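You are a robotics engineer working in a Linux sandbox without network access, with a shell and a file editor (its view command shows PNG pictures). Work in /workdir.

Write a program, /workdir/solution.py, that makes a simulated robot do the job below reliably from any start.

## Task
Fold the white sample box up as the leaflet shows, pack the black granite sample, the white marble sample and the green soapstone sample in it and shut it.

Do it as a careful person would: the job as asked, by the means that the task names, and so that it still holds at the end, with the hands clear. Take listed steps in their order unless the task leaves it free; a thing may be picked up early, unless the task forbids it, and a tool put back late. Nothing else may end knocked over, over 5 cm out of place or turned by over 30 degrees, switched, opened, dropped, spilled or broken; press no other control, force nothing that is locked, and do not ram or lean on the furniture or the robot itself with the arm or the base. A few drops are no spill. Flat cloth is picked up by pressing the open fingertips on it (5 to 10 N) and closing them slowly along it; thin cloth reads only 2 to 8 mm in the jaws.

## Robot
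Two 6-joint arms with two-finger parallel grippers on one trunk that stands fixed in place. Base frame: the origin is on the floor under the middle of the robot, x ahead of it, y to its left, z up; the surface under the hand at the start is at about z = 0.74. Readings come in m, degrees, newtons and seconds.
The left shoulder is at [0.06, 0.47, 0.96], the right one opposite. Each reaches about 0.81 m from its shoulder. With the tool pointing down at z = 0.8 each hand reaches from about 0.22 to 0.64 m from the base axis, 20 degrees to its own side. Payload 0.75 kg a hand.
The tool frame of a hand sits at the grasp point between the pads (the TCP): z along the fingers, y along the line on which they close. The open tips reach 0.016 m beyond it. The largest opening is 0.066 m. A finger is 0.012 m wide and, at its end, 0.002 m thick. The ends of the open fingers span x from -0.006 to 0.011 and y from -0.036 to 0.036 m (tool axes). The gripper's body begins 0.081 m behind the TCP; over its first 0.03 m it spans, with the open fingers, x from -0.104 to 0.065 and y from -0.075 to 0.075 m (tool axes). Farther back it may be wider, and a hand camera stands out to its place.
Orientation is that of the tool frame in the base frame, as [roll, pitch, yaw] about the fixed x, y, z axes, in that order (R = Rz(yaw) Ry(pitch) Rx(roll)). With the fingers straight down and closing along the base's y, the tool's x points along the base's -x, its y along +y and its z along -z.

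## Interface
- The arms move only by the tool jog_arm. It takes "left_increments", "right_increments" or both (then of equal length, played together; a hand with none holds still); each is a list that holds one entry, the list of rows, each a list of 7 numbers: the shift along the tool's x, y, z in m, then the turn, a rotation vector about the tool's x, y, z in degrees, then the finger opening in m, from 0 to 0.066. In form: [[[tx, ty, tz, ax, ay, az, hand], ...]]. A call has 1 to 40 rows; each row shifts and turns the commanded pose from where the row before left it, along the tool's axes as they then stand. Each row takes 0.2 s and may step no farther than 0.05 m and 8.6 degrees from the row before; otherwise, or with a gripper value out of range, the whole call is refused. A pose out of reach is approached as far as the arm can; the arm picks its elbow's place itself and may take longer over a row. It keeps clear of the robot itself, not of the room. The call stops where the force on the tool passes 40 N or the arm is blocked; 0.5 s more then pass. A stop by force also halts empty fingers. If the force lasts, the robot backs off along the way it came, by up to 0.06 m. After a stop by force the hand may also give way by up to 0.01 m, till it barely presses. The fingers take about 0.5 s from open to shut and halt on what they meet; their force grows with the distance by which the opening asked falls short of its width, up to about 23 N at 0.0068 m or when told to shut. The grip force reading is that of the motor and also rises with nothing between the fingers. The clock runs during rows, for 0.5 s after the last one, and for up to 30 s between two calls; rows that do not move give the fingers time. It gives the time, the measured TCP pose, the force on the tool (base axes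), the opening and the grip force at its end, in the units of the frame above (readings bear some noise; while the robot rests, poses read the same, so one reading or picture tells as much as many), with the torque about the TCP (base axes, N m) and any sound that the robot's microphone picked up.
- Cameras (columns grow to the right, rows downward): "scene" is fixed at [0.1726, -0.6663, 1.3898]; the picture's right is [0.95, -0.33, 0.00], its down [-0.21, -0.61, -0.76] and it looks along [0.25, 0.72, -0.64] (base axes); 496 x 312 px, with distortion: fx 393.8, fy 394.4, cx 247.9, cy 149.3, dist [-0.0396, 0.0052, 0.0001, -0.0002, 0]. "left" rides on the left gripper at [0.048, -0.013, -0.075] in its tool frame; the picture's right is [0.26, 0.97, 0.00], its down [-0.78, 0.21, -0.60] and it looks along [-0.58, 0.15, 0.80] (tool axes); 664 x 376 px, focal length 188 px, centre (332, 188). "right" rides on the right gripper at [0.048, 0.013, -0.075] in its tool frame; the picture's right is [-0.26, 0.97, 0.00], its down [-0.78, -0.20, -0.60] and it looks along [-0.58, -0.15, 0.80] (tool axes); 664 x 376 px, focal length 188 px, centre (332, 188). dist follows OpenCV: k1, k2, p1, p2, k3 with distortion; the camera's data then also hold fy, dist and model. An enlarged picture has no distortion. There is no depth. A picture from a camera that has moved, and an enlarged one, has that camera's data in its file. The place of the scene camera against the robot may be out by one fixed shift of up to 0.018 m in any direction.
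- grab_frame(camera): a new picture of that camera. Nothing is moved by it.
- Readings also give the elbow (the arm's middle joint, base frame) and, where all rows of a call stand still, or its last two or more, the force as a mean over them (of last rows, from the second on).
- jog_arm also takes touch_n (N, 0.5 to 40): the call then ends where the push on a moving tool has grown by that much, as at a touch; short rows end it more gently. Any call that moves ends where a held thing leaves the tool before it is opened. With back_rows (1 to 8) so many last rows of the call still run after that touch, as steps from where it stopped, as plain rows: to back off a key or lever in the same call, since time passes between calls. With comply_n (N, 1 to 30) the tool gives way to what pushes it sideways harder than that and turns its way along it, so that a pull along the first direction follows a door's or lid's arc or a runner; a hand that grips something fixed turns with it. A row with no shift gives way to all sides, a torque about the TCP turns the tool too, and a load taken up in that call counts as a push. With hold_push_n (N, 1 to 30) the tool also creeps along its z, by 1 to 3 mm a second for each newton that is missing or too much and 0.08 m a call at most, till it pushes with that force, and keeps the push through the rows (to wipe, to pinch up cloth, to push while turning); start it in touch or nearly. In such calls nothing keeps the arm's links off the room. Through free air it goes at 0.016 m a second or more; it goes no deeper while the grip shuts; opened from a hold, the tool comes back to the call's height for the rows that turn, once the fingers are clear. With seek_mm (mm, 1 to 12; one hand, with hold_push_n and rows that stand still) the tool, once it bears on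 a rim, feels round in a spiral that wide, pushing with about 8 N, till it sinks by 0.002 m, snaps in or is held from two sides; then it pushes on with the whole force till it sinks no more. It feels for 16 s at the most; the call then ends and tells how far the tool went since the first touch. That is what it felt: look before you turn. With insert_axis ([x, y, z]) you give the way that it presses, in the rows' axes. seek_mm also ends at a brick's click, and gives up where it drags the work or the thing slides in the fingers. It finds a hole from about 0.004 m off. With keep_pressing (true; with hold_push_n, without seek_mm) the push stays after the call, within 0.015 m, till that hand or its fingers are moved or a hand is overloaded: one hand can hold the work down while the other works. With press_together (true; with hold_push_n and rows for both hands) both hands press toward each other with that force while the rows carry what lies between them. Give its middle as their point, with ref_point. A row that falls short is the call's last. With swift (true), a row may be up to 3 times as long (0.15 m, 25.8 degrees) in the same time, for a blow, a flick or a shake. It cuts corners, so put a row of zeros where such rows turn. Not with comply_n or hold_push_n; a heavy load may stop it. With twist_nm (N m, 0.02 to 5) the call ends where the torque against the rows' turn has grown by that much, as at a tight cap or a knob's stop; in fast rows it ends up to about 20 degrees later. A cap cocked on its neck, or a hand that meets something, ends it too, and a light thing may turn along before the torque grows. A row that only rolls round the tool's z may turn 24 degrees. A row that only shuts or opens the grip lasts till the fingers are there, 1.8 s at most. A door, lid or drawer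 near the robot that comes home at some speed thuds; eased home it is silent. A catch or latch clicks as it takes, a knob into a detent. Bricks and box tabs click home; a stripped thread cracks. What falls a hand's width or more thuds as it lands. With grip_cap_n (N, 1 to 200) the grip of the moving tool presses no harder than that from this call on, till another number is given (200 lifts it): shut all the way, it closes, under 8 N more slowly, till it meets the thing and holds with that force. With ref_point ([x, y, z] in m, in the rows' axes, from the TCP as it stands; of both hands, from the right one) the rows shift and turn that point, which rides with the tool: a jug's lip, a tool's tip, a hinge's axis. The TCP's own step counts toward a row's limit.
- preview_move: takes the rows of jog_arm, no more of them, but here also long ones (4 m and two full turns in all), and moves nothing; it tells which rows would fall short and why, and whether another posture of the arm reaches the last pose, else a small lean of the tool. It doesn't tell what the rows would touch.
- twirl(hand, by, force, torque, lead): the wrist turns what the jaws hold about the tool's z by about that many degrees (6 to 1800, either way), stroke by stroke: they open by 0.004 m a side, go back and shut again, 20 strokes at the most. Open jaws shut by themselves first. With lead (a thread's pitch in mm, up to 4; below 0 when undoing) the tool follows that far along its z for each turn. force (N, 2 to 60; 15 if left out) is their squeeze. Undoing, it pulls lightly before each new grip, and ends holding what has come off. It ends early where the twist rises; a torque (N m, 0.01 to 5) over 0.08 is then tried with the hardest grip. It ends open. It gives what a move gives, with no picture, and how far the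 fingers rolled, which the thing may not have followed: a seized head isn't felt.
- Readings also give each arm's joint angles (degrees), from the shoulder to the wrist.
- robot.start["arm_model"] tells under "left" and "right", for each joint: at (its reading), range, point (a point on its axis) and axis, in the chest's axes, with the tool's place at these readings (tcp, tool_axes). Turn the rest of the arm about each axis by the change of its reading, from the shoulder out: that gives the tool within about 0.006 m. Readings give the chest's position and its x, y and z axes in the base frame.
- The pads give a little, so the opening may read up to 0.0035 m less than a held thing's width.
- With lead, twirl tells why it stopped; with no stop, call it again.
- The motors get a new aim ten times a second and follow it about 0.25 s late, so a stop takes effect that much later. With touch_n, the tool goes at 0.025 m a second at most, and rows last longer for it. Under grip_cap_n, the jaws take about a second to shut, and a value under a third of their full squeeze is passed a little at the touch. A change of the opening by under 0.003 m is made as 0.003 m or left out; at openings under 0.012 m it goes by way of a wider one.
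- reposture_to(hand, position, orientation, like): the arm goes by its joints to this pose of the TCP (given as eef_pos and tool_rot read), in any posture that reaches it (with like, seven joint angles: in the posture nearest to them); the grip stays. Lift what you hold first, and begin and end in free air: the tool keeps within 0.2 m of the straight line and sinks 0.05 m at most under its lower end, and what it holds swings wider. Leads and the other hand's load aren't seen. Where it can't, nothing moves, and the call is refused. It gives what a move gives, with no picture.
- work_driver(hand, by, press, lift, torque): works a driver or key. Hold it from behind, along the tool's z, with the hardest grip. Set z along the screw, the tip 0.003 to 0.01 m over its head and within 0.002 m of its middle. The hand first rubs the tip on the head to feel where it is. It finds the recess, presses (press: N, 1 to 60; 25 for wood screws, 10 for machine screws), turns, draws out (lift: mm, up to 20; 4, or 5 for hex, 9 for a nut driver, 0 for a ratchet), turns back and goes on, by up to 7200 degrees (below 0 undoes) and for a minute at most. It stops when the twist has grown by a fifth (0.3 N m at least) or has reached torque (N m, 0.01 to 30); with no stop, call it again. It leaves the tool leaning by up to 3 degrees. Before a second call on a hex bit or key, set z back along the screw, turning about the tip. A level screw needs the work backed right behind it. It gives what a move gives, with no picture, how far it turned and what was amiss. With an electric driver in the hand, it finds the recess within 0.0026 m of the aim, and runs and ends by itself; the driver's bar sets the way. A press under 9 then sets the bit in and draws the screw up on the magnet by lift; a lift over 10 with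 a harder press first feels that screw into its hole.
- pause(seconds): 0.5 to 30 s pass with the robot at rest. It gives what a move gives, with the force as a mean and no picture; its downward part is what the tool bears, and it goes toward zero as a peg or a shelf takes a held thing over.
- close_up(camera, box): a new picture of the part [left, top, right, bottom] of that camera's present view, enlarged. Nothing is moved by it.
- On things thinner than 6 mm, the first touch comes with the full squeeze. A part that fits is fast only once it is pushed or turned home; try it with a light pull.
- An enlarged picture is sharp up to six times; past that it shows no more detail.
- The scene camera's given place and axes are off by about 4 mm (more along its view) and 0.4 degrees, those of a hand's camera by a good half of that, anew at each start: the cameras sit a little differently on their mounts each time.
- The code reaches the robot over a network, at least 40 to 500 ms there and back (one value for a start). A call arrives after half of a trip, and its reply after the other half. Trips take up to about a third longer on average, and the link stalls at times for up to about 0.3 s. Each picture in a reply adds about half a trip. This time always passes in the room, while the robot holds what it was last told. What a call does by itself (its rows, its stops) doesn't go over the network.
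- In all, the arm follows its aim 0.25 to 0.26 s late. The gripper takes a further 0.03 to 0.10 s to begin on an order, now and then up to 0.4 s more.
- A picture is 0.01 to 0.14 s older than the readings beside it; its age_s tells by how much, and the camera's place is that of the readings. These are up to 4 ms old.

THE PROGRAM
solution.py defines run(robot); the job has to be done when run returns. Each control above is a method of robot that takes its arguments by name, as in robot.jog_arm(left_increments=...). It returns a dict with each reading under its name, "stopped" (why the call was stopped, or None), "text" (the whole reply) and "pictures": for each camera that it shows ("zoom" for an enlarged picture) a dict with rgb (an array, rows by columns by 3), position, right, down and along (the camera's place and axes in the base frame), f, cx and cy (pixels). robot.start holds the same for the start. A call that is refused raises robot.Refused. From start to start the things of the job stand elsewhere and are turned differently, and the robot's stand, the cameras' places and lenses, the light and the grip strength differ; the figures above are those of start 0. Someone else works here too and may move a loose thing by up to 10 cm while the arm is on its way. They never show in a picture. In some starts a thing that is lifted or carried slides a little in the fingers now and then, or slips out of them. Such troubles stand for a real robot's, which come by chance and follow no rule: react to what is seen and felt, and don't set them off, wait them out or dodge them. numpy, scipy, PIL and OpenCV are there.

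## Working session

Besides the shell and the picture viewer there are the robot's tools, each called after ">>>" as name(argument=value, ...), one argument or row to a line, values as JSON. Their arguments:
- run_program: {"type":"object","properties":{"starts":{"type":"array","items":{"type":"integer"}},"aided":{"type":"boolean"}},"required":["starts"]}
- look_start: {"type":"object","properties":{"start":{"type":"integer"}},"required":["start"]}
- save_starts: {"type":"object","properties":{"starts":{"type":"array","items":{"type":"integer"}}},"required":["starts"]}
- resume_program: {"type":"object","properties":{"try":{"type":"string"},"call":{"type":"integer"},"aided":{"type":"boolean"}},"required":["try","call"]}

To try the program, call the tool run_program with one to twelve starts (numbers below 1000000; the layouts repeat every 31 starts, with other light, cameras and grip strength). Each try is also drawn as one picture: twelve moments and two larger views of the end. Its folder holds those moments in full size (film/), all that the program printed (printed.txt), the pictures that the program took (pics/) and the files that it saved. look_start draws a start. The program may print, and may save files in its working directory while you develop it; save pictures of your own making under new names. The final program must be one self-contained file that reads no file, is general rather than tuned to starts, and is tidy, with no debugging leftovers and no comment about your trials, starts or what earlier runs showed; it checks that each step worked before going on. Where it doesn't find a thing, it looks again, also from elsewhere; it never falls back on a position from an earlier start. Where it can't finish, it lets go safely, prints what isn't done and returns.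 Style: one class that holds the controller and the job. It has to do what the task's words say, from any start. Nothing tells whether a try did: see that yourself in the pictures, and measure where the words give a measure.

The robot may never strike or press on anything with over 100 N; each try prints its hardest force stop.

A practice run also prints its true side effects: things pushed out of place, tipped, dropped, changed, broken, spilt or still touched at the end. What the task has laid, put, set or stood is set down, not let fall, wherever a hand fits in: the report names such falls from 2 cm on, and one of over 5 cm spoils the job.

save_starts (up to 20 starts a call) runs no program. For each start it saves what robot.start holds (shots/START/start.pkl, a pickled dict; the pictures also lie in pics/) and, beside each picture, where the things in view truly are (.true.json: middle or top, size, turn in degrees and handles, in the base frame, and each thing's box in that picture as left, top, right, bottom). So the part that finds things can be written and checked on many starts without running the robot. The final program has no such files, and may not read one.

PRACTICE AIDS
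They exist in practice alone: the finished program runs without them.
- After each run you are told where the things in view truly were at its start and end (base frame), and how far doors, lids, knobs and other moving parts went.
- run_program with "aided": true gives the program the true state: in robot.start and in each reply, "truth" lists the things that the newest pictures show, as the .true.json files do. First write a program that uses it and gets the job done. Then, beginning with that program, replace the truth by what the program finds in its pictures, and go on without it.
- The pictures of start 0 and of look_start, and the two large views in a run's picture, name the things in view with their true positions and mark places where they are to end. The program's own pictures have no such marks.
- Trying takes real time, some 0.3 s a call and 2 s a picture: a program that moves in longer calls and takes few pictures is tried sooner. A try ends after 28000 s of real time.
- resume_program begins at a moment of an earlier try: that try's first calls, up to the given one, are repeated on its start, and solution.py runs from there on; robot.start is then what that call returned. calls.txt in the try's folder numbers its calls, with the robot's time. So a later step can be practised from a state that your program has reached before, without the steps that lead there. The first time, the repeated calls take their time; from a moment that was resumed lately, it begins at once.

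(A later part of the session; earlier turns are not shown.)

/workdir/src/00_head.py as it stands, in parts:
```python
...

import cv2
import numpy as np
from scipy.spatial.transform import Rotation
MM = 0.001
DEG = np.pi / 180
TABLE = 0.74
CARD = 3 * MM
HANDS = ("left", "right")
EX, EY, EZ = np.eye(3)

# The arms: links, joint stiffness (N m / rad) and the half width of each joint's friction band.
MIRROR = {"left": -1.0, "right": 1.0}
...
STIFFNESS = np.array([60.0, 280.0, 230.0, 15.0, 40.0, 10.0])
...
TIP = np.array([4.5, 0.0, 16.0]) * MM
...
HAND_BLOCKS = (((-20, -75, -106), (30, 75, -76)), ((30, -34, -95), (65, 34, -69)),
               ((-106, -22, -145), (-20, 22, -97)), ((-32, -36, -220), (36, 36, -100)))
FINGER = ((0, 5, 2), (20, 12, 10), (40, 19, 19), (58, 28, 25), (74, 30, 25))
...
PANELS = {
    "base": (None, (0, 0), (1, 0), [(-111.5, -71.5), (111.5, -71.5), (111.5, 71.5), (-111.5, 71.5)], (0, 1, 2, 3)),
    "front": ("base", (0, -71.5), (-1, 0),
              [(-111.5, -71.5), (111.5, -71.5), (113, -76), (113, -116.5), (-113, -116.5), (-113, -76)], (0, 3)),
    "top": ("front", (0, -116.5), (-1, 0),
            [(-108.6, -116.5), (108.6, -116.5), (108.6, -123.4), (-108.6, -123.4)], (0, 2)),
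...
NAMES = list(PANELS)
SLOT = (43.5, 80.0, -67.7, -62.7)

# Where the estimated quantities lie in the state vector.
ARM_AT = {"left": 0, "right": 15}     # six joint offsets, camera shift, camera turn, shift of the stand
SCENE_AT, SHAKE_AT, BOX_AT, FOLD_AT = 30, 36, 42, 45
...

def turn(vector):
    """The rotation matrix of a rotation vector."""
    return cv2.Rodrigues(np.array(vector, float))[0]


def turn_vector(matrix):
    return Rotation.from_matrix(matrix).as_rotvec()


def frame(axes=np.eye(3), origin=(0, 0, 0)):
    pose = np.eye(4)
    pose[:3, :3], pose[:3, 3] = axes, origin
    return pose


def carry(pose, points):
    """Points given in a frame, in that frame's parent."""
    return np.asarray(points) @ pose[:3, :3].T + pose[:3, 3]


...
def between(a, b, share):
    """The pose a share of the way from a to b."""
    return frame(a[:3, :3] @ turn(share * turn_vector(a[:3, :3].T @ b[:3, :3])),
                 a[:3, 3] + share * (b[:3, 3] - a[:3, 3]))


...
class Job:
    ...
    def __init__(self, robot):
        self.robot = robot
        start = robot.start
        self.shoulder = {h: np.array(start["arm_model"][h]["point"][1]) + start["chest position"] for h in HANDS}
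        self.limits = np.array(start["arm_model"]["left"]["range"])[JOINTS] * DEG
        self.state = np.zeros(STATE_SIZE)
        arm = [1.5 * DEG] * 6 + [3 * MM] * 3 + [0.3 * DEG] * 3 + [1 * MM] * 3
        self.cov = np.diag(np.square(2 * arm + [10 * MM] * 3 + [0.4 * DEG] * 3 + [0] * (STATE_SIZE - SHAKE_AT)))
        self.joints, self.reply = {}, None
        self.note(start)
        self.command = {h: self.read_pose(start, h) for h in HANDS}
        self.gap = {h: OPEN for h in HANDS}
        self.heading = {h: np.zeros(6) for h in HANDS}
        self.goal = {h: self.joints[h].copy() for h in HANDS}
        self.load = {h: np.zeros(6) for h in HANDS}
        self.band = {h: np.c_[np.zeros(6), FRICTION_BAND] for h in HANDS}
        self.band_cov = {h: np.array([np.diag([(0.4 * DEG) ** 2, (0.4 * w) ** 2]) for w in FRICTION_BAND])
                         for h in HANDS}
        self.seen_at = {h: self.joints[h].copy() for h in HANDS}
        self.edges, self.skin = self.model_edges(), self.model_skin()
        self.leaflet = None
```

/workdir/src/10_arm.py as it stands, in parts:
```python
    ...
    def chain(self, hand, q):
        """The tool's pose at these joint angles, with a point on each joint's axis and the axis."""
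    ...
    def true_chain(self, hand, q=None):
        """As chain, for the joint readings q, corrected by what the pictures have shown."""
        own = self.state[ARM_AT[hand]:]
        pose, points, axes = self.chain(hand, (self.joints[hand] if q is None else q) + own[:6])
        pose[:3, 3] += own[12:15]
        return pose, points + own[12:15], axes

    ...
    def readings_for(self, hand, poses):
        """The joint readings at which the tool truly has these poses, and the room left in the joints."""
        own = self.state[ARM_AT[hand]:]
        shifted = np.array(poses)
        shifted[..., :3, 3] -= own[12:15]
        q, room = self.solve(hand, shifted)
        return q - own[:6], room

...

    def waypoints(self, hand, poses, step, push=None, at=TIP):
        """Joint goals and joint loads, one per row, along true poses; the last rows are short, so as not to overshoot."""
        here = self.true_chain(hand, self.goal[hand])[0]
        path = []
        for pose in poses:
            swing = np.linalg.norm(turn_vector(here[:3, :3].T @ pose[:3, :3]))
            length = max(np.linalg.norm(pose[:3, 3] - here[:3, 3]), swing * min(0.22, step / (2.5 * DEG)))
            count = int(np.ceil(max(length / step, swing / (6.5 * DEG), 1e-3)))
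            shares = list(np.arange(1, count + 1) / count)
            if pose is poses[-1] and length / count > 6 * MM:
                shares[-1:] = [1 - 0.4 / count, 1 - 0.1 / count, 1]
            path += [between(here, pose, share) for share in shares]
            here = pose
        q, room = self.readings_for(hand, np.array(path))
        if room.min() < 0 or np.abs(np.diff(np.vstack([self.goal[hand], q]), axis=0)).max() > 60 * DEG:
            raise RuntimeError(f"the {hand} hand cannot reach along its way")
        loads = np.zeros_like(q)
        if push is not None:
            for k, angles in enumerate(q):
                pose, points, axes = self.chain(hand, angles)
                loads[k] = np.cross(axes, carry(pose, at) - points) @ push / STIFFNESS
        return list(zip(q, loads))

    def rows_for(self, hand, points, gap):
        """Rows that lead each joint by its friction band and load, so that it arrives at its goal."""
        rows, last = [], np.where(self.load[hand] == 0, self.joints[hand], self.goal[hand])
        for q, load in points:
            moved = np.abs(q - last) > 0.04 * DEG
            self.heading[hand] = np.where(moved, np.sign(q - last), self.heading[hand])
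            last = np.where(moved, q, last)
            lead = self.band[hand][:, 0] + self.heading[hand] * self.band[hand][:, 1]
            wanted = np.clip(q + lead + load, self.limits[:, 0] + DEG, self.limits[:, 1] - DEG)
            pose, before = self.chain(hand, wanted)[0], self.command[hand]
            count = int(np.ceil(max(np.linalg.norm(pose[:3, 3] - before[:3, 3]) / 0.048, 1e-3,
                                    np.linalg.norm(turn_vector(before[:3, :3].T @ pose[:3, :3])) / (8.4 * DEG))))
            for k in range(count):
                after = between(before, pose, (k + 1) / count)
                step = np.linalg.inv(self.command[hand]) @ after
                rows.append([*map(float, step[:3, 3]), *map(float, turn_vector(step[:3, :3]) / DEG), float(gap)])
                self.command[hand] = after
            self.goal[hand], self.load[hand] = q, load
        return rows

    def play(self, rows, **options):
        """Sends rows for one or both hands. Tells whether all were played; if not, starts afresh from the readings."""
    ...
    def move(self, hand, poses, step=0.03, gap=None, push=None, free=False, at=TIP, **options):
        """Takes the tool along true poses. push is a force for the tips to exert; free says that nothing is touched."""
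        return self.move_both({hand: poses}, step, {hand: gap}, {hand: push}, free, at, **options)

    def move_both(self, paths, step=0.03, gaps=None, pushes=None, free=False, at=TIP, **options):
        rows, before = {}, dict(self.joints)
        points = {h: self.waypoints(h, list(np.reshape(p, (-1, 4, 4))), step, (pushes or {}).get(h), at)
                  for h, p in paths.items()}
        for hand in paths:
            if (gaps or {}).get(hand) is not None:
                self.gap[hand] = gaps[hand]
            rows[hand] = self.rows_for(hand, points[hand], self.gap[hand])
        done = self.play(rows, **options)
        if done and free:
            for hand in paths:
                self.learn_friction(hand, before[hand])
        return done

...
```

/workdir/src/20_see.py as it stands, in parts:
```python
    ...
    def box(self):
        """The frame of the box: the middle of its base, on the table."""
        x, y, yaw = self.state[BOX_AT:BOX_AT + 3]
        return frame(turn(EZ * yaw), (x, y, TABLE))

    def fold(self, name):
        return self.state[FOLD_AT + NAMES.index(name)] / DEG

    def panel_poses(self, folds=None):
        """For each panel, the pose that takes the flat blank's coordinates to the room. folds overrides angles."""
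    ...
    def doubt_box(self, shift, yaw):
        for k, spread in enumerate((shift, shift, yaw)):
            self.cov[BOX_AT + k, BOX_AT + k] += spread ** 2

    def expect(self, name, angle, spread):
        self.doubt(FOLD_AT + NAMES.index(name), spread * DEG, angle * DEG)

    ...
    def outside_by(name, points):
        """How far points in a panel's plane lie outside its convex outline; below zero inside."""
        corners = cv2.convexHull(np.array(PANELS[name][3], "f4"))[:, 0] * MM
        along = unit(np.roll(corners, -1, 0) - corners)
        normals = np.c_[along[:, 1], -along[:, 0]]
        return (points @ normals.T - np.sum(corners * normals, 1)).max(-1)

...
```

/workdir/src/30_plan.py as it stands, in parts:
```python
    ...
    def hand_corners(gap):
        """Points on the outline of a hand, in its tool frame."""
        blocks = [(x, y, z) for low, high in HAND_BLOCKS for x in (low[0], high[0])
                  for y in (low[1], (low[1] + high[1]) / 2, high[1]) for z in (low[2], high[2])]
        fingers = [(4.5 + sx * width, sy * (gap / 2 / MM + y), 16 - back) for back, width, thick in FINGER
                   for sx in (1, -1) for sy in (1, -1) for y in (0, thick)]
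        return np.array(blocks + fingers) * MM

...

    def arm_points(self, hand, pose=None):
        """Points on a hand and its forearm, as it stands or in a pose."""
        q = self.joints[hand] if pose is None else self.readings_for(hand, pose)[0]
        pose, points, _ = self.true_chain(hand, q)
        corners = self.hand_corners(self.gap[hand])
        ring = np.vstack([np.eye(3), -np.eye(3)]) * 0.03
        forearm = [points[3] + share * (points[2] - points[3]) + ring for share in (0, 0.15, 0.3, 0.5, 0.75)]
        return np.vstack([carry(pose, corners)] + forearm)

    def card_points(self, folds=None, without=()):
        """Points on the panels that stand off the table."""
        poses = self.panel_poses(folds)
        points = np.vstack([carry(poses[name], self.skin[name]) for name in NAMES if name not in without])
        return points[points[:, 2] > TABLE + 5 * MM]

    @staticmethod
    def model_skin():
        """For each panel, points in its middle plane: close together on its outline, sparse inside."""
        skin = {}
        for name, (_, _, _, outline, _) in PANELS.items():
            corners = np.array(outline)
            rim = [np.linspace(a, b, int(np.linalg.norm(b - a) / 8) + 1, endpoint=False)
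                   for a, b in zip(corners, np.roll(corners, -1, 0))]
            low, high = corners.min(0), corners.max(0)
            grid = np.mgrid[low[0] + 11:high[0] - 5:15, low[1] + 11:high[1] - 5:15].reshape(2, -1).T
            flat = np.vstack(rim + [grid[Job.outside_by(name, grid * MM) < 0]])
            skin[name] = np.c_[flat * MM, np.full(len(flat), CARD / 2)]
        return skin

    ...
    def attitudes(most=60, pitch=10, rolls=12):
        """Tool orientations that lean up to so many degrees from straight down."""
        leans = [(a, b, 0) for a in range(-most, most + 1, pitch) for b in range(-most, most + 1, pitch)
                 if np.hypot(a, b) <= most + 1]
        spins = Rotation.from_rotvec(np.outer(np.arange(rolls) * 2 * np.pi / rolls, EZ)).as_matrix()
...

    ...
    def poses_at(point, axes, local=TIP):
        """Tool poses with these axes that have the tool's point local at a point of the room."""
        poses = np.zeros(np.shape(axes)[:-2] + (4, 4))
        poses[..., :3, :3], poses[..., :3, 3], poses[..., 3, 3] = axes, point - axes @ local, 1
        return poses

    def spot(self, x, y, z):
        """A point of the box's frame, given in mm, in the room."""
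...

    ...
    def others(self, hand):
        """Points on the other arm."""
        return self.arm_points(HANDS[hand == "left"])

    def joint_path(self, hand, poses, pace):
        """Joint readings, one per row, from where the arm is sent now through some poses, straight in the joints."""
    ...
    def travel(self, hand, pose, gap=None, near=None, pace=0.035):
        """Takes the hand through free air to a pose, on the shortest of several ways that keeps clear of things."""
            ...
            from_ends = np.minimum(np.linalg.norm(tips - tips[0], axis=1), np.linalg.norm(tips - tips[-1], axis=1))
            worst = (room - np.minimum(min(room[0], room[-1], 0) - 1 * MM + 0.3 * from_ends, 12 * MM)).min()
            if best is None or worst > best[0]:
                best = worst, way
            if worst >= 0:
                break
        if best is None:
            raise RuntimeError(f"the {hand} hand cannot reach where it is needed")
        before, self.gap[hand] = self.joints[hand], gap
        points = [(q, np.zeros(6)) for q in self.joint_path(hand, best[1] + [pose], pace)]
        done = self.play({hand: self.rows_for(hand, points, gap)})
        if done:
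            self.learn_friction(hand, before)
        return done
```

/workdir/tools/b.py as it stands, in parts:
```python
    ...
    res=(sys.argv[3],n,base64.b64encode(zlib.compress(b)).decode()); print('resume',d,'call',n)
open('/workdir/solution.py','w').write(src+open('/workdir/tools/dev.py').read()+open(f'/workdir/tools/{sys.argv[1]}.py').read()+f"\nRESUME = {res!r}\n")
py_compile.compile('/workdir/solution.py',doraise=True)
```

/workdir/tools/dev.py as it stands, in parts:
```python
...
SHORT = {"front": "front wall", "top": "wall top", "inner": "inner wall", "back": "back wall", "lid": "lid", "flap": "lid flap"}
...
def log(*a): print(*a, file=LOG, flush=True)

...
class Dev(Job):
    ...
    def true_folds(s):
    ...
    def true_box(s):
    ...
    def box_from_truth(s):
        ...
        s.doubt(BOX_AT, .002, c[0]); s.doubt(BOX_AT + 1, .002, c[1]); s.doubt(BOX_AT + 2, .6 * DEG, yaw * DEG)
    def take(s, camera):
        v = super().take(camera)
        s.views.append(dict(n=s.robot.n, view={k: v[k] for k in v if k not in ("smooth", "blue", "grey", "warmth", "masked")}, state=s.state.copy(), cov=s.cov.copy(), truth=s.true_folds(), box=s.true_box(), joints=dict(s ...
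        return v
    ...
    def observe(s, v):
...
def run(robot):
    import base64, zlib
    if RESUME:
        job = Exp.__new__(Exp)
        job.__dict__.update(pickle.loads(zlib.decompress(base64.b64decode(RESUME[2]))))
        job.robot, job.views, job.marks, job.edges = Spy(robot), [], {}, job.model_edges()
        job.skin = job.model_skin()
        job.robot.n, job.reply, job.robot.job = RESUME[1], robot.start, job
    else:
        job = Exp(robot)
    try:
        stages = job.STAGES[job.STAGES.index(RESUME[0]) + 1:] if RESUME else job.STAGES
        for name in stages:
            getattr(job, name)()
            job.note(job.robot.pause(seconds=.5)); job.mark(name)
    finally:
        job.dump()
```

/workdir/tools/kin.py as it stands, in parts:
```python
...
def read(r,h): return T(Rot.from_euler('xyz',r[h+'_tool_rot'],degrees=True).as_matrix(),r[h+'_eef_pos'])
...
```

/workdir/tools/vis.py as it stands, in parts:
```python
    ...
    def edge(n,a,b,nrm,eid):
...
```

```bash
cd /workdir; cut -c1-170 runs/022_start26/log.txt
```

```text
  auto right room 15 z [ 3.2 -4.2 -8.5] y [-2.6 -9.   3.5]
21 t38 test:934 travel R tip -19,9,14 miss 1,-1,-1 F 7,11,4 g0.0 box 445,15,162 
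22 t40 test:935 move R tip -22,15,3 miss -2,5,0 F 12,13,30 g0.0 
TRY -8 10 5 [0.]
23 t41 test:941 travel L tip 143,2,27 miss -1,-3,-3 F -8,6,-5 g40.0 
24 t41 _run_code:88 test left 
   seen 123 106 [447.2  14.6 161.4] {}
25 t44 test:943 move L tip 140,4,11 miss -2,-1,2 F 5,-3,4 g40.0 
26 t45 test:944 move L tip 141,2,5 miss 0,-3,1 F 6,-5,11 g40.3 
27 t46 test:945 move L tip 135,2,5 miss -2,-2,1 F 16,-6,9 g41.1 
28 t47 test:947 move L tip 134,2,5 miss -3,-2,-3 F 6,-1,-6 g41.1 box 446,14,161 
29 t48 test:947 move L tip 134,2,9 miss -2,-2,-5 F 6,1,-8 g40.8 sideR=5 
30 t50 test:948 move L tip 148,2,14 miss -2,-2,-1 F -8,5,-5 g40.0 sideR=1 
TRY -8 10 9 [0.]
31 t51 test:941 travel L tip 143,2,28 miss -0,-2,-2 F 0,-0,-5 g40.0 
32 t51 _run_code:88 test left 
   seen 120 104 [449.   14.3 161.2] {}
33 t53 test:943 move L tip 141,4,10 miss -1,-1,1 F 7,-4,4 g40.0 box 446,15,161 
34 t54 test:944 move L tip 143,3,4 miss 2,-2,1 F 9,-5,10 g40.3 
35 t56 test:945 move L tip 131,2,5 miss -6,-3,1 F 15,-3,5 g41.6 box 451,12,161 
36 t57 test:947 move L tip 129,1,6 miss -7,-3,-2 F 8,2,-7 g41.6 box 452,12,161 
37 t58 test:947 move L tip 128,1,10 miss -7,-4,-4 F 8,0,-8 g41.6 sideR=7 box 453,12,160 
38 t60 test:948 move L tip 149,3,15 miss -1,-1,-1 F -7,5,-6 g40.0 sideR=0 
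TRY -25 10 5 [0.]
39 t62 test:941 travel L tip 145,3,36 miss -0,-1,-0 F -7,6,-4 g40.0 
40 t62 _run_code:88 test left 
   seen 144 133 [454.7  11.  160.1] {}
41 t64 test:943 move L tip 143,4,16 miss -1,-0,0 F 4,-3,4 g40.0 
42 t65 test:944 move L tip 144,3,10 miss 1,-1,0 F 7,-5,11 g40.3 
43 t66 test:945 move L tip 137,2,11 miss -1,-3,1 F 14,-6,8 g40.6 
44 t68 test:947 move L tip 137,2,12 miss -1,-3,-3 F 3,2,-8 g41.3 sideR=1 
45 t69 test:947 move L tip 127,-3,24 miss -11,-8,3 F 1,-1,-5 g40.0 box 453,12,161 
46 t71 test:948 move L tip 151,4,22 miss -0,-1,0 F -8,5,-5 g40.0 
TRY -25 10 9 [0.]
47 t72 test:941 travel L tip 146,4,35 miss 1,-1,-2 F 1,-0,-6 g40.0 
48 t72 _run_code:88 test left 
   seen 136 125 [455.5  11.  160. ] {}
49 t74 test:943 move L tip 144,4,15 miss 1,-0,-1 F 5,-4,4 g40.0 
50 t75 test:944 move L tip 144,2,10 miss 2,-2,0 F 10,-6,15 g40.3 
51 t76 test:945 move L tip 136,1,11 miss -2,-3,1 F 15,-4,4 g41.3 sideR=0 box 454,12,160 
52 t78 test:947 move L tip 136,1,12 miss -3,-3,-2 F 10,-0,-8 g41.6 sideR=2 box 455,11,160 
53 t79 test:947 move L tip 116,-8,29 miss -21,-12,9 F -0,1,-6 g40.0 sideR=1 
54 t80 test:948 move L tip 151,4,22 miss -1,-1,0 F -7,6,-6 g40.0 
TRY -40 5 6 [-0.]
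55 t89 test:941 travel L tip 146,-6,106 miss -2,-8,66 F -6,6,-5 g40.0 
56 t93 test:941 travel L tip 149,2,41 miss 1,-1,0 F -1,1,3 g40.0 
57 t93 _run_code:88 test left 
   seen 173 160 [457.5  10.1 159.7] {}
58 t95 test:943 move L tip 145,1,21 miss -1,-1,1 F 4,-2,5 g40.0 
59 t96 test:944 move L tip 146,0,14 miss 0,-2,-0 F 9,-6,13 g39.8 
60 t97 test:945 move L tip 140,-1,14 miss -1,-3,0 F 16,-6,8 g40.6 
61 t99 test:947 move L tip 140,-1,17 miss -1,-3,-3 F 1,5,-9 g41.1 sideR=3 
62 t100 test:947 move L tip 129,-12,26 miss -11,-14,1 F 1,-0,-5 g40.0 sideR=1 box 456,11,160 
63 t102 test:948 move L tip 153,1,25 miss -1,-2,-1 F -6,5,-6 g40.0 
TRY -8 0 7 [0.]
64 t110 test:941 travel L tip 130,-31,96 miss -14,-31,67 F 5,-5,1 g40.0 
65 t117 test:941 travel L tip 143,-1,29 miss -1,-1,-0 F -1,1,3 g40.0 
66 t117 _run_code:88 test left 
   seen 111 110 [458.2   9.7 159.6] {}
67 t119 test:943 move L tip 141,0,8 miss -1,0,-1 F 7,-4,3 g40.0 
68 t120 test:944 move L tip 142,0,3 miss 2,0,-0 F 8,-5,7 g40.3 
69 t122 test:945 move L tip 135,-1,4 miss -2,-1,1 F 21,-8,10 g42.1 
70 t123 test:947 move L tip 134,-1,4 miss -3,-1,-4 F 8,0,-7 g41.6 box 457,10,160 
71 t124 test:947 move L tip 133,-1,8 miss -2,-1,-5 F 7,2,-8 g41.3 sideR=7 
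72 t126 test:948 move L tip 150,-0,14 miss 0,-0,-1 F -9,5,-6 g40.0 sideR=0 
TRY -8 25 7 [0.]
73 t128 test:941 travel L tip 144,5,31 miss 0,1,-0 F -8,5,-4 g40.0 
74 t128 _run_code:88 test left 
   seen 130 111 [459.9   9.6 159.2] {}
75 t130 test:943 move L tip 143,5,11 miss 1,1,1 F 6,-3,5 g40.0 
76 t131 test:944 move L tip 143,3,6 miss 2,-1,1 F 9,-4,12 g40.6 
77 t133 test:945 move L tip 135,3,7 miss -2,-1,2 F 21,-7,11 g41.9 box 458,10,160 
78 t134 test:947 move L tip 134,3,7 miss -3,-1,-3 F 10,0,-7 g41.6 
79 t135 test:947 move L tip 134,3,10 miss -2,-2,-5 F 10,1,-8 g41.3 sideR=5 box 458,9,160 
80 t137 test:948 move L tip 150,3,16 miss 0,-1,-0 F -9,4,-5 g40.0 sideR=0 box 459,9,160 
81 t138 _run_module_as_main:203 _run_code 
```

```bash
cd /workdir
cp src/40_fold.py tools/old_pinch.py
python3 - <<'E'
s=open('/workdir/src/30_plan.py').read()
s=s.replace('''        blocks = [(x, y, z) for low, high in HAND_BLOCKS for x in (low[0], high[0])
                  for y in (low[1], (low[1] + high[1]) / 2, high[1]) for z in (low[2], high[2])]
''','''        blocks = [corner for block in HAND_BLOCKS for corner in itertools.product(
            *(np.linspace(low, high, 2 + (high - low) // 60) for low, high in zip(*block)))]
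''')
s=s.replace('''    def arm_points(self, hand, pose=None):''','''    def arm_points(self, hand, pose=None, gap=None):''')
s=s.replace("corners = self.hand_corners(self.gap[hand])","corners = self.hand_corners(self.gap[hand] if gap is None else gap)")
s=s.replace('''        points = np.vstack([carry(poses[name], self.skin[name]) for name in NAMES if name not in without])
        return points[points[:, 2] > TABLE + 5 * MM]
''','''        points = np.vstack([carry(poses[name], self.skin[name]) for name in NAMES if name not in without]
                           + [carry(pose, self.skin["stone"]) for pose in self.stones.values()])
        return points[points[:, 2] > TABLE + 6 * MM]
''')
s=s.replace('''        """Points on the panels that stand off the table."""''','''        """Points on the stones and on the panels that stand off the table."""''')
s=s.replace('''        skin = {}
''','''        skin = {"stone": np.mgrid[-1:1:8j, -1:1:6j, 1:1:1j].reshape(3, -1).T * STONE / 2}
''')
s=s.replace('''        poses = np.zeros(np.shape(axes)[:-2] + (4, 4))
        poses[..., :3, :3], poses[..., :3, 3], poses[..., 3, 3] = axes, point - axes @ local, 1
''','''        origin = point - (axes @ local[..., None])[..., 0]
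        poses = np.zeros(origin.shape[:-1] + (4, 4))
        poses[..., :3, :3], poses[..., :3, 3], poses[..., 3, 3] = axes, origin, 1
''')
open('/workdir/src/30_plan.py','w').write(s)
s=open('/workdir/src/00_head.py').read()
s=s.replace("import cv2\n","import itertools\n\nimport cv2\n")
s=s.replace('HANDS = ("left", "right")\n','STONE = np.array([75, 50, 18]) * MM\nHANDS = ("left", "right")\nOTHER = {"left": "right", "right": "left"}\n')
s=s.replace("        self.leaflet = None\n","        self.leaflet, self.stones, self.holding = None, {}, None\n")
open('/workdir/src/00_head.py','w').write(s)
s=open('/workdir/src/10_arm.py').read()
a=s.index("    def waypoints"); b=s.index("    def rows_for")
s=s[:a]+'''    def waypoints(self, hand, poses, step, push=None, gap=None, at=TIP):
        """Joint goals, joint loads and openings, one per row, along true poses; the last rows are short.

        push (a force) and gap are given once, or once for each pose.
        """
        pushes = np.broadcast_to(np.zeros(3) if push is None else push, (len(poses), 3))
        gaps = np.broadcast_to(self.gap[hand] if gap is None else gap, len(poses))
        here, path, along = self.true_chain(hand, self.goal[hand])[0], [], []
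        for k, pose in enumerate(poses):
            swing = np.linalg.norm(turn_vector(here[:3, :3].T @ pose[:3, :3]))
            length = max(np.linalg.norm(pose[:3, 3] - here[:3, 3]), swing * min(0.22, step / (2.5 * DEG)))
            count = int(np.ceil(max(length / step, swing / (6.5 * DEG), 1e-3)))
            shares = list(np.arange(1, count + 1) / count)
            if k == len(poses) - 1 and length / count > 6 * MM:
                shares[-1:] = [1 - 0.4 / count, 1 - 0.1 / count, 1]
            path += [between(here, pose, share) for share in shares]
            along += [k - 1 + share for share in shares]
            here = pose
        q, room = self.readings_for(hand, np.array(path))
        if room.min() < 0 or np.abs(np.diff(np.vstack([self.goal[hand], q]), axis=0)).max() > 60 * DEG:
            raise Trouble(f"the {hand} hand cannot reach along its way")
        keys, points = np.arange(len(poses)), []
        for angles, place in zip(q, along):
            pose, centres, axes = self.chain(hand, angles)
            force = [np.interp(place, keys, column) for column in pushes.T]
            points.append((angles, np.cross(axes, carry(pose, at) - centres) @ force / STIFFNESS,
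                           np.interp(place, keys, gaps)))
        return points

'''+s[b:]
s=s.replace("def rows_for(self, hand, points, gap):","def rows_for(self, hand, points):").replace("for q, load in points:","for q, load, gap in points:")
s=s.replace("self.goal[hand], self.load[hand] = q, load\n        return rows","self.goal[hand], self.load[hand], self.gap[hand] = q, load, gap\n        return rows")
a=s.index("        rows, before = {}, dict(self.joints)"); b=s.index("        done = self.play(rows, **options)")
s=s[:a]+'''        before = dict(self.joints)
        points = {h: self.waypoints(h, np.reshape(p, (-1, 4, 4)), step, (pushes or {}).get(h), (gaps or {}).get(h), at)
                  for h, p in paths.items()}
        rows = {hand: self.rows_for(hand, points[hand]) for hand in paths}
'''+s[b:]
open('/workdir/src/10_arm.py','w').write(s)
s=open('/workdir/src/30_plan.py').read()
s=s.replace('''        before, self.gap[hand] = self.joints[hand], gap
        points = [(q, np.zeros(6)) for q in self.joint_path(hand, best[1] + [pose], pace)]
        done = self.play({hand: self.rows_for(hand, points, gap)})
''','''        before = self.joints[hand]
        points = [(q, np.zeros(6), gap) for q in self.joint_path(hand, best[1] + [pose], pace)]
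        done = self.play({hand: self.rows_for(hand, points)})
''').replace("raise RuntimeError(","raise Trouble(").replace('HANDS[hand == "left"]','OTHER[hand]')
open('/workdir/src/30_plan.py','w').write(s)
s=open('/workdir/src/00_head.py').read()
s=s.replace('''def turn(vector):''','''class Trouble(Exception):
    """A step cannot be done as things stand."""


def turn(vector):''')
open('/workdir/src/00_head.py','w').write(s)
E
cat > src/40_fold.py <<'E'

    # ---------------------------------------------------------------- strokes: one hand folds, the other holds

    def crease(self, name, folds=None):
        """A frame in a panel, on its crease: x toward the free edge, z off the inner face."""
        _, pivot, axis = PANELS[name][:3]
        axis = np.r_[axis, 0.0]
        return self.panel_poses(folds)[name] @ frame(np.c_[np.cross(EZ, axis), -axis, EZ],
                                                     np.r_[np.array(pivot) * MM, CARD / 2])

    def rate(self, hand, stroke):
        """The clearance of each of a stroke's ways for this hand."""
        ways = stroke["ways"]
        q, room = self.readings_for(hand, ways)
        room = 0.2 * (room.min(1) - 2 * DEG) - (np.abs(np.diff(q, axis=1)).max((1, 2)) > 90 * DEG)
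        for k, (gap, folds) in enumerate(zip(stroke["gaps"], stroke["folds"])):
            for points, spare in ((self.card_points(folds, stroke["touched"]), 0.0), (self.card_points(folds), 0.07)):
                alive = np.flatnonzero(room > -8 * MM)
                if len(alive):
                    room[alive] = np.minimum(room[alive], self.room(hand, ways[alive, k], gap, points, (), spare, False))
        return room

    def choose(self, stroke):
        """The best hand and way for a stroke, the pose in which the other hand holds the card down, and the clearance."""
        ranked = []
        for hand in HANDS:
            room = self.rate(hand, stroke)
            merit = np.minimum(room, AMPLE) - stroke["cost"] - 0.02 * (room < 0)
            merit -= 0.3 * MM * np.abs(self.readings_for(hand, stroke["ways"][:, 0])[0][:, 5] - self.goal[hand][5])
            ranked += [(merit[k], room[k], hand, k) for k in np.argsort(-merit)[:20:4]]
        ranked.sort(reverse=True)
        if not stroke.get("holds") or ranked[0][1] < -8 * MM:
            return ranked[0][2], ranked[0][3], None, ranked[0][1]
        axes = self.attitudes(48, 12)
        poses = np.concatenate([self.poses_at(self.spot(x, y, 3), axes) for x, y in stroke["holds"]])
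        near = np.vstack([self.card_points(folds) for folds in stroke["folds"][::len(stroke["folds"]) // 2]])
        options, best = {}, None
        for merit, room, hand, k in ranked:
            if best is not None and merit + AMPLE < best[0] + 1.5 * MM:
                break
            holder = OTHER[hand]
            if holder not in options:
                holds = poses if self.holding is None or self.holding[0] != holder else np.r_[[self.holding[1]], poses]
                cost = 4 * MM * (1 + holds[:, 2, 2])
                cost += 0.4 * MM * np.abs(self.readings_for(holder, holds)[0][:, 5] - self.goal[holder][5])
                cost[:len(holds) - len(poses)] = -2 * MM
                free = self.room(holder, holds, 0.0, near)
                keep = np.argsort(cost - np.minimum(free, AMPLE))[:max(1, (free > -2 * MM).sum())]
                options[holder] = holds[keep], cost[keep], free[keep]
            holds, cost, free = options[holder]
            swept = np.vstack([self.arm_points(hand, pose, gap) for pose, gap in zip(stroke["ways"][k], stroke["gaps"])])
            swept = swept[np.unique(np.round(swept / 0.012), axis=0, return_index=True)[1]]
            for part in np.array_split(np.arange(len(holds)), 1 + len(holds) // 150):
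                clear = np.minimum(free[part], self.room(holder, holds[part], 0.0, (), swept, reach=False))
                total = merit + np.minimum(clear, AMPLE) - cost[part] - 0.02 * (clear < 0)
                if best is None or total.max() > best[0]:
                    best = total.max(), hand, k, holds[part][total.argmax()], min(room, clear[total.argmax()])
                if clear.max() >= min(AMPLE, free[part].min()):
                    break
        return best[1:]

    def let_go(self):
        """Lifts the hand that holds the card down."""
        if self.holding is not None:
            (hand, pose), self.holding = self.holding, None
            self.move(hand, [pose, raised(pose, 25 * MM)], 0.012)

    def park(self, hand):
        """Takes a hand out of the way, to its own side."""
        if self.holding is not None and self.holding[0] == hand:
            self.let_go()
        self.travel(hand, frame(DOWN, (0.33, -0.33 * MIRROR[hand], 0.97)))

    def make_way(self, hand, pose, gap):
        """Parks the other hand if it is where this one has to go."""
        if self.room(hand, np.array([pose, raised(pose, 0.06)]), gap, (), self.others(hand), reach=False).min() < -5 * MM:
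            self.park(OTHER[hand])

    def set_up(self, build):
        """Places both hands for a stroke and looks from there. Returns the hand, its poses and the stroke."""
        stroke = build()
        hand, k, hold, room = self.choose(stroke)
        log("  choose", hand, stroke["tags"][k], "room %.1f" % (room / MM), hold is not None and carry(np.linalg.inv(self.box()) @ hold, TIP) / MM, hold is not None and self.box()[:3, :3].T @ hold[:3, 2] * 10)
        if room < -2 * MM:
            raise Trouble("the hands have no room to work on the box")
        holder, first, gap = OTHER[hand], stroke["ways"][k, 0], stroke["gaps"][0]
        kept = hold is not None and self.holding is not None and np.allclose(hold, self.holding[1])
        if not kept:
            self.let_go()
            if hold is None:
                self.park(holder)
            else:
                self.make_way(holder, raised(hold, 15 * MM), 0.0)
                self.travel(holder, raised(hold, 15 * MM), 0.0)
                self.move(holder, [raised(hold, 2 * MM), hold], 0.005, push=[0 * EZ, -HOLD_DOWN * EZ])
                self.holding = holder, hold
        self.travel(hand, first, gap)
        self.doubt_box(2 * MM, 0.6 * DEG)
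        self.observe(self.take(hand))
        stroke = build()
        return hand, stroke["ways"][k], stroke

    def hook_stroke(self, name, schedule, alongs, holds, depth, force):
        """A stroke in which the inner face of an open finger takes a panel's free edge through a schedule of folds.

        The tip keeps depth below the edge, and presses the edge toward the crease with force while the panel is low.
        """
        flat = self.crease(name, dict.fromkeys(NAMES, 0.0))
        out, side = flat[:3, 0], flat[:3, 1]
        tips, pushes, rises = [], [], []
        for folds in schedule:
            panel = self.crease(name, folds)
            axial, normal = panel[:3, 0], panel[:3, 2]
            rise = np.arctan2(axial[2], axial @ out) % (2 * np.pi) if axial[2] > 0 or axial @ out < 0 else 0.0
            down = axial if rise > (90 + HOOK_ROLL) * DEG else turn(side * -HOOK_ROLL * DEG) @ EZ
            tips.append(carry(panel, (WIDTH[name], 0, -CARD / 2)) - depth * down)
            share = np.clip((75 * DEG - rise) / (20 * DEG), 0, 1)
            pushes.append(share * (2 * EZ - force * axial) + (1 - share) * 1.5 * normal)
            rises.append(rise)
        start = tips[0] + 6 * MM * out
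        away = tips[-1] + (14 * MM * axial if depth < 8 * MM else 0.03 * EZ - 8 * MM * normal)
        tips = np.array([np.r_[start[:2], start[2] + depth + 0.025], start + 5 * MM * EZ, start - 2 * MM * out,
                         *tips, away])
        rises = np.array(rises[:1] * 3 + rises + rises[-1:])
        ways, cost, tags = [], [], []
        for along, lean, flip, late in itertools.product(alongs, range(-45, 46, 9), (1, -1), (0, -15, 15)):
            rolls = HOOK_ROLL + late * np.clip((rises / DEG - 90) / 30, 0, 1)
            axes = flat[:3, :3] @ Rotation.from_rotvec(np.outer(-rolls * DEG, EY)).as_matrix()
            axes = axes @ turn(EX * lean * DEG) @ np.c_[flip * EY, flip * EX, -EZ]
            corner = TIP + EX * 4.5 * MM * np.clip(-axes[0, 2, 0] * 8, -1, 1) + EY * flip * HOOK_GAP / 2
            ways.append(self.poses_at(tips + along * MM * side, axes, corner))
            cost.append((0.06 * abs(lean) + 0.02 * abs(along - alongs[0]) + 0.05 * abs(late)) * MM)
            tags.append((along, lean, flip, late))
        return dict(ways=np.array(ways), cost=np.array(cost), gaps=[HOOK_GAP] * len(tips), pushes=pushes, holds=holds,
                    folds=schedule[:1] * 3 + schedule + schedule[-1:], touched=(name,), out=out, tags=tags)

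    def hook(self, name, schedule, alongs, holds, force):
        """Folds a panel up from the table by its edge. From flat it goes only as far as friction can take it."""
        height = carry(self.crease(name), (WIDTH[name], 0, -CARD / 2))[2] - TABLE
        depth = np.clip(height, 0, 11 * MM)
        hand, poses, stroke = self.set_up(lambda: self.hook_stroke(name, schedule, alongs, holds, depth, force))
        at = TIP + EY * np.sign(poses[0, :3, 1] @ stroke["out"]) * HOOK_GAP / 2
        press = -4 * EZ * (height < 12 * MM)
        self.move(hand, poses[1], 0.008, free=True)
        self.move(hand, poses[2:4], 0.003, push=[press, 0.75 * press - force * stroke["out"]], at=at)
        for k in range(4, len(poses) - 1, STEP):
            self.move(hand, poses[k:min(k + STEP, len(poses) - 1)], 0.004, push=stroke["pushes"][k - 3:k - 3 + STEP], at=at)
        self.move(hand, poses[-1], 0.008)
        return hand

    def poke_stroke(self, name, schedule, point, holds, axes, wanted):
        """A stroke in which the shut fingers push on a panel's outer face, at a point of its crease's frame."""
        rim = np.array([(4.5 + sx * np.interp(back, *np.array(FINGER).T[[0, 1]]),
                         sy * np.interp(back, *np.array(FINGER).T[[0, 2]]), 16 - back)
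                        for back in range(0, 41, 4) for sx in (1, -1) for sy in (1, -1)]) * MM
        ways, pushes = [], []
        for folds in schedule:
            panel, back = self.crease(name, folds), np.linalg.inv(self.panel_poses(folds)[name])
            poses = self.poses_at(carry(panel, np.r_[point, -CARD / 2]), axes)
            local = carry(back, rim @ axes.transpose(0, 2, 1) + poses[:, None, :3, 3])
            depth = np.where(self.outside_by(name, local[..., :2]) < 0, local[..., 2], 0).max(1)
            poses[:, :3, 3] -= depth[:, None] * panel[:3, 2]
            ways.append(poses)
            pushes.append(panel[:3, 2])
        first, last = ways[0].copy(), ways[-1].copy()
        first[:, :3, 3] -= 6 * MM * pushes[0]
        last[:, :3, 3] -= 14 * MM * pushes[-1]
        ways = np.stack([raised(first, 0.035), first, *ways, last, raised(last, 0.035)], 1)
        return dict(ways=ways, cost=8 * MM * (1 - axes[:, :, 2] @ wanted), gaps=[0.0] * ways.shape[1], pushes=pushes,
                    folds=schedule[:1] * 2 + schedule + schedule[-1:] * 2, touched=(name,), holds=holds,
                    tags=(axes[:, :, 2] @ self.box()[:3, :3] * 10))

    @staticmethod
    def sweep(first, last, pitch=15):
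        return np.linspace(first, last, 2 + int(abs(last - first) / pitch))

    def fold_ear(self, name):
        end, wall = (1 if name[-1] == "R" else -1), (1 if name.startswith("back") else -1)
        schedule = [{name: angle} for angle in self.sweep(self.fold(name), 145, 22)]
        holds = [(end * x, wall * y) for x in (-10, -60) for y in (-40, 0)]
        hand, poses, stroke = self.set_up(lambda: self.poke_stroke(
            name, schedule, np.array([33, 3 * end * wall]) * MM * (1, 1), holds, self.attitudes(45, 15), -EZ))
        self.move(hand, poses[1], 0.01, free=True)
        for k in range(2, len(poses) - 2, STEP):
            self.move(hand, poses[k:min(k + STEP, len(poses) - 2)], 0.007, push=stroke["pushes"][k - 2:k - 2 + STEP])
        self.move(hand, poses[-2:], 0.012)
        return hand
E
python3 - <<'E'
s=open('/workdir/src/00_head.py').read()
s=s.replace('''SLOT = (43.5''','''WIDTH = {name: width * MM for name, width in (("sideR", 45.1), ("sideL", 45.1), ("front", 45.0), ("inner", 43.1),
                                              ("wingR", 36.4), ("wingL", 36.4), ("flap", 36.5))}
SLOT = (43.5''')
s=s.replace('''# Where the estimated''','''# Strokes: the force that holds the card down, the roll and opening of a hooking hand, and a clearance that is ample.
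HOLD_DOWN, HOOK_ROLL, HOOK_GAP, AMPLE = 22.0, -6.0, 0.04, 8 * MM
STEP = 1

# Where the estimated''')
s=s.replace("EX, EY, EZ = np.eye(3)\n","EX, EY, EZ = np.eye(3)\nDOWN = np.diag([-1.0, 1.0, -1.0])\n")
s=s.replace('''def carry(''','''def raised(poses, height):
    poses = np.array(poses)
    poses[..., 2, 3] += height
    return poses


def carry(''')
open('/workdir/src/00_head.py','w').write(s)
s=open('/workdir/tools/dev.py').read()
s=s.replace('''    def take(s, camera):''','''    def sync(s, h):
        """folds from truth"""
        s.doubt_box(.004, 1.2 * DEG)
        v = s.take(h)
        for n, a in s.true_folds().items(): s.expect(n, a, 1.)
        s.observe(v)
        c, yaw, _ = s.true_box()
        if np.hypot(*(s.state[BOX_AT:BOX_AT + 2] - c[:2])) > .008: log("  LOST BOX"); s.box_from_truth()
    def take(s, camera):''')
s=s.replace('''        job.skin = job.model_skin()
''','''        job.skin = job.model_skin()
        for k, v in dict(stones={}, holding=None).items(): job.__dict__.setdefault(k, v)
''')
open('/workdir/tools/dev.py','w').write(s)
E
cat > tools/x4.py <<'E'


class Exp(Dev):
    STAGES = ["cal", "sideR", "earsR"]
    def side(s, name):
        e = 1 if name[-1] == "R" else -1
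        for attempt in range(3):
            a = s.fold(name)
            if a > 65: break
            goal = 60 if a < 12 else 134
            h = s.hook(name, [{name: x} for x in s.sweep(a, goal)], (0, 25, -25, 50, -50), [(e * x, y) for x in (-10, -60) for y in (-40, 0, 40)], 7 if a < 18 else 4)
            s.fake(name, 25 if a < 12 else 78); s.sync(h)
    def fake(s, name, a):
        if type(s.robot.r).__name__ == "Fake":
            s.robot.truth["white sample box " + SHORT[name]] = dict(now=a); s.expect(name, a, 1)
            s.robot.start["truth"][:] = [t for t in s.robot.start["truth"] if t["name"] != "white sample box " + SHORT[name]]
    def sideR(s): s.side("sideR")
    def earsR(s):
        for n in ("front earR", "back earR"):
            h = s.fold_ear(n); s.fake(n, 78); s.sync(h)
E
python3 tools/b.py x4 16 cal && time python3 tools/fake.py 26 && grep choose /tmp/log.txt
```

```text
resume /workdir/runs/016_start26 call 20
MARK sideR 48
MARK earsR 79
  choose left (0, 0, 1, 0) room 19.7 [-60.  40.   3.] [ 0.7 -2.  -9.8]
  choose left (0, 0, 1, 0) room 8.7 [-60.  40.   3.] [ 0.7 -2.  -9.8]
  choose left [  0.   0. -10.] room 11.9 [-60.  40.   3.] [ 0.7 -2.  -9.8]
  choose right [  0.   0. -10.] room 8.5 [-60. -40.   3.] [-1.9  5.6 -8.1]
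real	0m6.955s
user	0m7.328s
sys	0m0.351s
```

```bash
cd /workdir; sed -i 's/np.array(\[33, 3 \* end \* wall\]) \* MM \* (1, 1)/np.array([33, -4 * end * wall]) * MM/' src/40_fold.py; python3 tools/b.py x4 16 cal && python3 tools/fake.py 26
```

```text
resume /workdir/runs/016_start26 call 20
MARK sideR 48
MARK earsR 79
```

>>> resume_program(
  try="016_start26",
  call=20,
  aided=true,
)

```text
start 26: the program crashed; ended at 81 s after 35 calls; force stops 0; side effects: sample box is still touched; picture: runs/023_start26/film.png
truly, at the start (base frame, m): white sample box middle [0.445, 0.015, 0.741], turned 162.0 degrees; black granite sample middle [0.326, 0.271, 0.749], turned -24.0 degrees; white sample box inside top [0.444, 0.013, 0.743], turned 162.0 degrees; white marble sample middle [0.517, 0.353, 0.749], turned 175.0 degrees; green soapstone sample middle [0.361, -0.307, 0.749], turned -71.0 degrees; white sample box right front ear middle [0.348, 0.149, 0.741], turned to -0.0 degrees (shut 90.0, open 0.0); white sample box right back ear middle [0.288, -0.032, 0.741], turned to 0.0 degrees (shut 90.0, open 0.0); white sample box back wall middle [0.415, -0.075, 0.741], turned to -0.0 degrees (shut 90.0, open 0.0); white sample box right lid wing middle [0.268, -0.122, 0.741], turned to 0.0 degrees (shut 90.0, open 0.0); white sample box lid middle [0.387, -0.159, 0.741], turned to -0.0 degrees (shut 90.0, open 0.0); white sample box inner wall middle [0.491, 0.153, 0.741], turned to 0.0 degrees (shut 90.0, open 0.0); white sample box wall top middle [0.483, 0.129, 0.741], turned to -0.0 degrees (shut 90.0, open 0.0); white sample box front wall middle [0.475, 0.104, 0.741], turned to -0.0 degrees (shut 90.0, open 0.0); white sample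 box right side middle [0.317, 0.057, 0.741], turned to 0.0 degrees (shut 90.0, open 0.0); white sample box lid flap middle [0.36, -0.239, 0.741], turned to 0.0 degrees (shut 90.0, open 0.0); white sample box left lid wing middle [0.503, -0.201, 0.741], turned to 0.0 degrees (shut 90.0, open 0.0)
truly, at the end (base frame, m): white sample box middle [0.454, 0.011, 0.741], turned 158.0 degrees; black granite sample middle [0.326, 0.271, 0.749], turned -24.0 degrees; white sample box inside top [0.454, 0.009, 0.743], turned 158.0 degrees; white marble sample middle [0.517, 0.353, 0.749], turned 175.0 degrees; green soapstone sample middle [0.36, -0.307, 0.749], turned -71.0 degrees; white sample box right side middle [0.33, 0.06, 0.742], turned to 0.0 degrees (shut 90.0, open 0.0); white sample box left side middle [0.579, -0.039, 0.742], turned to 0.0 degrees (shut 90.0, open 0.0); white sample box left back ear middle [0.544, -0.126, 0.742], turned to 0.0 degrees (shut 90.0, open 0.0); white sample box back wall middle [0.42, -0.077, 0.742], turned to 0.0 degrees (shut 90.0, open 0.0); white sample box right front ear middle [0.366, 0.15, 0.742], turned to 0.0 degrees (shut 90.0, open 0.0); white sample box right back ear middle [0.295, -0.027, 0.742], turned to 0.0 degrees (shut 90.0, open 0.0); white sample box left lid wing middle [0.501, -0.208, 0.742], turned to 0.0 degrees (shut 90.0, open 0.0); white sample box lid middle [0.387, -0.159, 0.742], turned to -0.0 degrees (shut 90.0, open 0.0); white sample box front wall middle [0.489, 0.099, 0.742], turned to 0.0 degrees (shut 90.0, open 0.0); white sample box left front ear middle [0.615, 0.051, 0.742], turned to 0.0 degrees (shut 90.0, open 0.0); white sample box wall top middle [0.499, 0.123, 0.742], turned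 to -0.0 degrees (shut 90.0, open 0.0)
truly, parts that move: white sample box right front ear turns from 90 (shut) to 0 (open) degrees: -0 at the start, -0 to -0 on the way, 0 at the end; white sample box right back ear turns from 90 (shut) to 0 (open) degrees: 0 at the start, 0 to 0 on the way, 0 at the end; white sample box back wall turns from 90 (shut) to 0 (open) degrees: -0 at the start, -0 to -0 on the way, 0 at the end; white sample box right lid wing turns from 90 (shut) to 0 (open) degrees: 0 at the start, 0 to 0 on the way, 0 at the end; white sample box lid turns from 90 (shut) to 0 (open) degrees: -0 at the start, -0 to -0 on the way, -0 at the end; white sample box inner wall turns from 90 (shut) to 0 (open) degrees: 0 at the start, 0 to 0 on the way, 0 at the end; white sample box wall top turns from 90 (shut) to 0 (open) degrees: -0 at the start, -0 to -0 on the way, -0 at the end; white sample box front wall turns from 90 (shut) to 0 (open) degrees: -0 at the start, -0 to -0 on the way, 0 at the end
MARK sideR 55
Traceback (most recent call last):
  File "solution.py", line 1063, in run
    getattr(job, name)()
    ~~~~~~~~~~~~~~~~~~^^
  File "solution.py", line 1086, in earsR
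    h = s.fold_ear(n); s.fake(n, 78); s.sync(h)
  File "solution.py", line 931, in fold_ear
    hand, poses, stroke = self.set_up(lambda: self.poke_stroke(
                          ~~~~~~~~~~~^^^^^^^^^^^^^^^^^^^^^^^^^^
  File "solution.py", line 835, in set_up
    raise Trouble("the hands have no room to work on the box")
<run_path>.Trouble: the hands have no room to work on the box
```

```bash
cd /workdir; cut -c1-170 runs/023_start26/log.txt
```

```text
  choose left (0, 0, 1, 0) room 19.7 [-60.  40.   3.] [ 0.7 -2.  -9.8]
21 t38 set_up:844 travel R tip -60,39,17 miss 0,-1,-1 F 10,16,3 g0.0 box 445,15,162 
22 t40 set_up:845 move R tip -61,41,2 miss -1,1,-1 F -4,-12,22 g0.0 
23 t41 set_up:847 travel L tip 141,-2,28 miss -2,-2,1 F -1,1,3 g40.0 
24 t41 hook:891 set_up left 
   seen 110 110 [447.1  14.2 161.5] {}
25 t44 hook:894 move L tip 142,-1,8 miss -0,-1,0 F 0,-2,3 g40.0 
26 t45 hook:895 move L tip 134,-1,3 miss -2,-1,1 F 18,-5,8 g41.6 box 446,14,161 
27 t46 hook:897 move L tip 130,-4,6 miss -6,-4,-5 F 8,1,-7 g41.1 sideR=4 box 449,13,160 
28 t48 hook:897 move L tip 115,-14,19 miss -19,-14,-2 F -0,1,-4 g40.0 sideR=-0 box 450,13,160 
29 t49 hook:897 move L tip 111,-16,24 miss -18,-16,-5 F 0,0,-5 g40.0 
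30 t50 hook:897 move L tip 108,-13,32 miss -15,-13,-4 F 2,-1,-4 g40.0 
31 t52 hook:897 move L tip 106,-10,39 miss -10,-10,-3 F 8,-4,1 g40.0 
32 t53 hook:898 move L tip 123,-2,49 miss 1,-2,-5 F -8,6,-4 g40.0 
33 t53 side:1078 sync left 
   seen 122 121 [451.8  11.7 160. ] {}
  choose left (0, 0, 1, 0) room 19.7 [-55.4  38.3   3. ] [ 0.7 -2.  -9.8]
34 t55 set_up:847 travel L tip 141,-1,29 miss -2,-1,2 F -1,1,3 g40.0 
35 t55 hook:891 set_up left 
   seen 111 111 [451.8  12.  160. ] {}
36 t58 hook:894 move L tip 143,-1,7 miss -0,-1,0 F 1,-1,3 g40.0 box 450,12,160 
37 t59 hook:895 move L tip 134,-1,3 miss -3,-1,1 F 21,-7,12 g42.1 
38 t60 hook:897 move L tip 133,-2,4 miss -3,-2,-8 F 7,1,-7 g41.3 sideR=1 box 451,12,160 
39 t62 hook:897 move L tip 132,-4,11 miss -1,-4,-10 F 7,2,-9 g41.1 sideR=9 box 452,12,159 
40 t63 hook:897 move L tip 112,-14,24 miss -17,-14,-4 F 1,0,-5 g40.0 sideR=-0 box 453,12,159 
41 t64 hook:897 move L tip 110,-11,31 miss -13,-11,-5 F 2,1,-5 g40.0 
42 t66 hook:897 move L tip 107,-7,40 miss -8,-7,-2 F 8,-4,2 g40.0 
43 t67 hook:898 move L tip 124,0,49 miss 1,0,-5 F -8,5,-4 g40.0 
44 t67 side:1078 sync left 
   seen 112 112 [454.4  10.6 158.9] {}
  choose left (0, 0, 1, 0) room 19.7 [-53.2  37.2   3. ] [ 0.7 -1.9 -9.8]
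45 t69 set_up:847 travel L tip 142,0,26 miss -1,0,-1 F -3,0,2 g40.0 
46 t69 hook:891 set_up left 
   seen 109 109 [454.6  10.8 158.9] {}
47 t71 hook:894 move L tip 142,1,9 miss -1,1,2 F -2,1,3 g40.0 
48 t73 hook:895 move L tip 135,-1,3 miss -2,-1,1 F 16,-4,10 g41.9 box 453,11,159 
49 t74 hook:897 move L tip 134,-2,5 miss -1,-2,-9 F 8,2,-7 g41.3 sideR=2 box 454,11,159 
50 t76 hook:897 move L tip 133,-3,11 miss 2,-3,-14 F 8,2,-9 g41.3 sideR=10 box 454,11,158 
51 t77 hook:897 move L tip 112,-13,28 miss -13,-13,-7 F 0,-1,-6 g40.0 sideR=0 
52 t78 hook:897 move L tip 109,-8,37 miss -7,-8,-5 F 7,-4,-0 g40.0 
53 t80 hook:898 move L tip 124,-0,48 miss 1,-0,-6 F -9,6,-4 g40.0 
54 t80 side:1078 sync left 
   seen 109 109 [456.3  10.1 158.2] {}
55 t81 _run_module_as_main:203 _run_code 
  choose left [ 0.5  5.5 -8.3] room -8.0 False False
```

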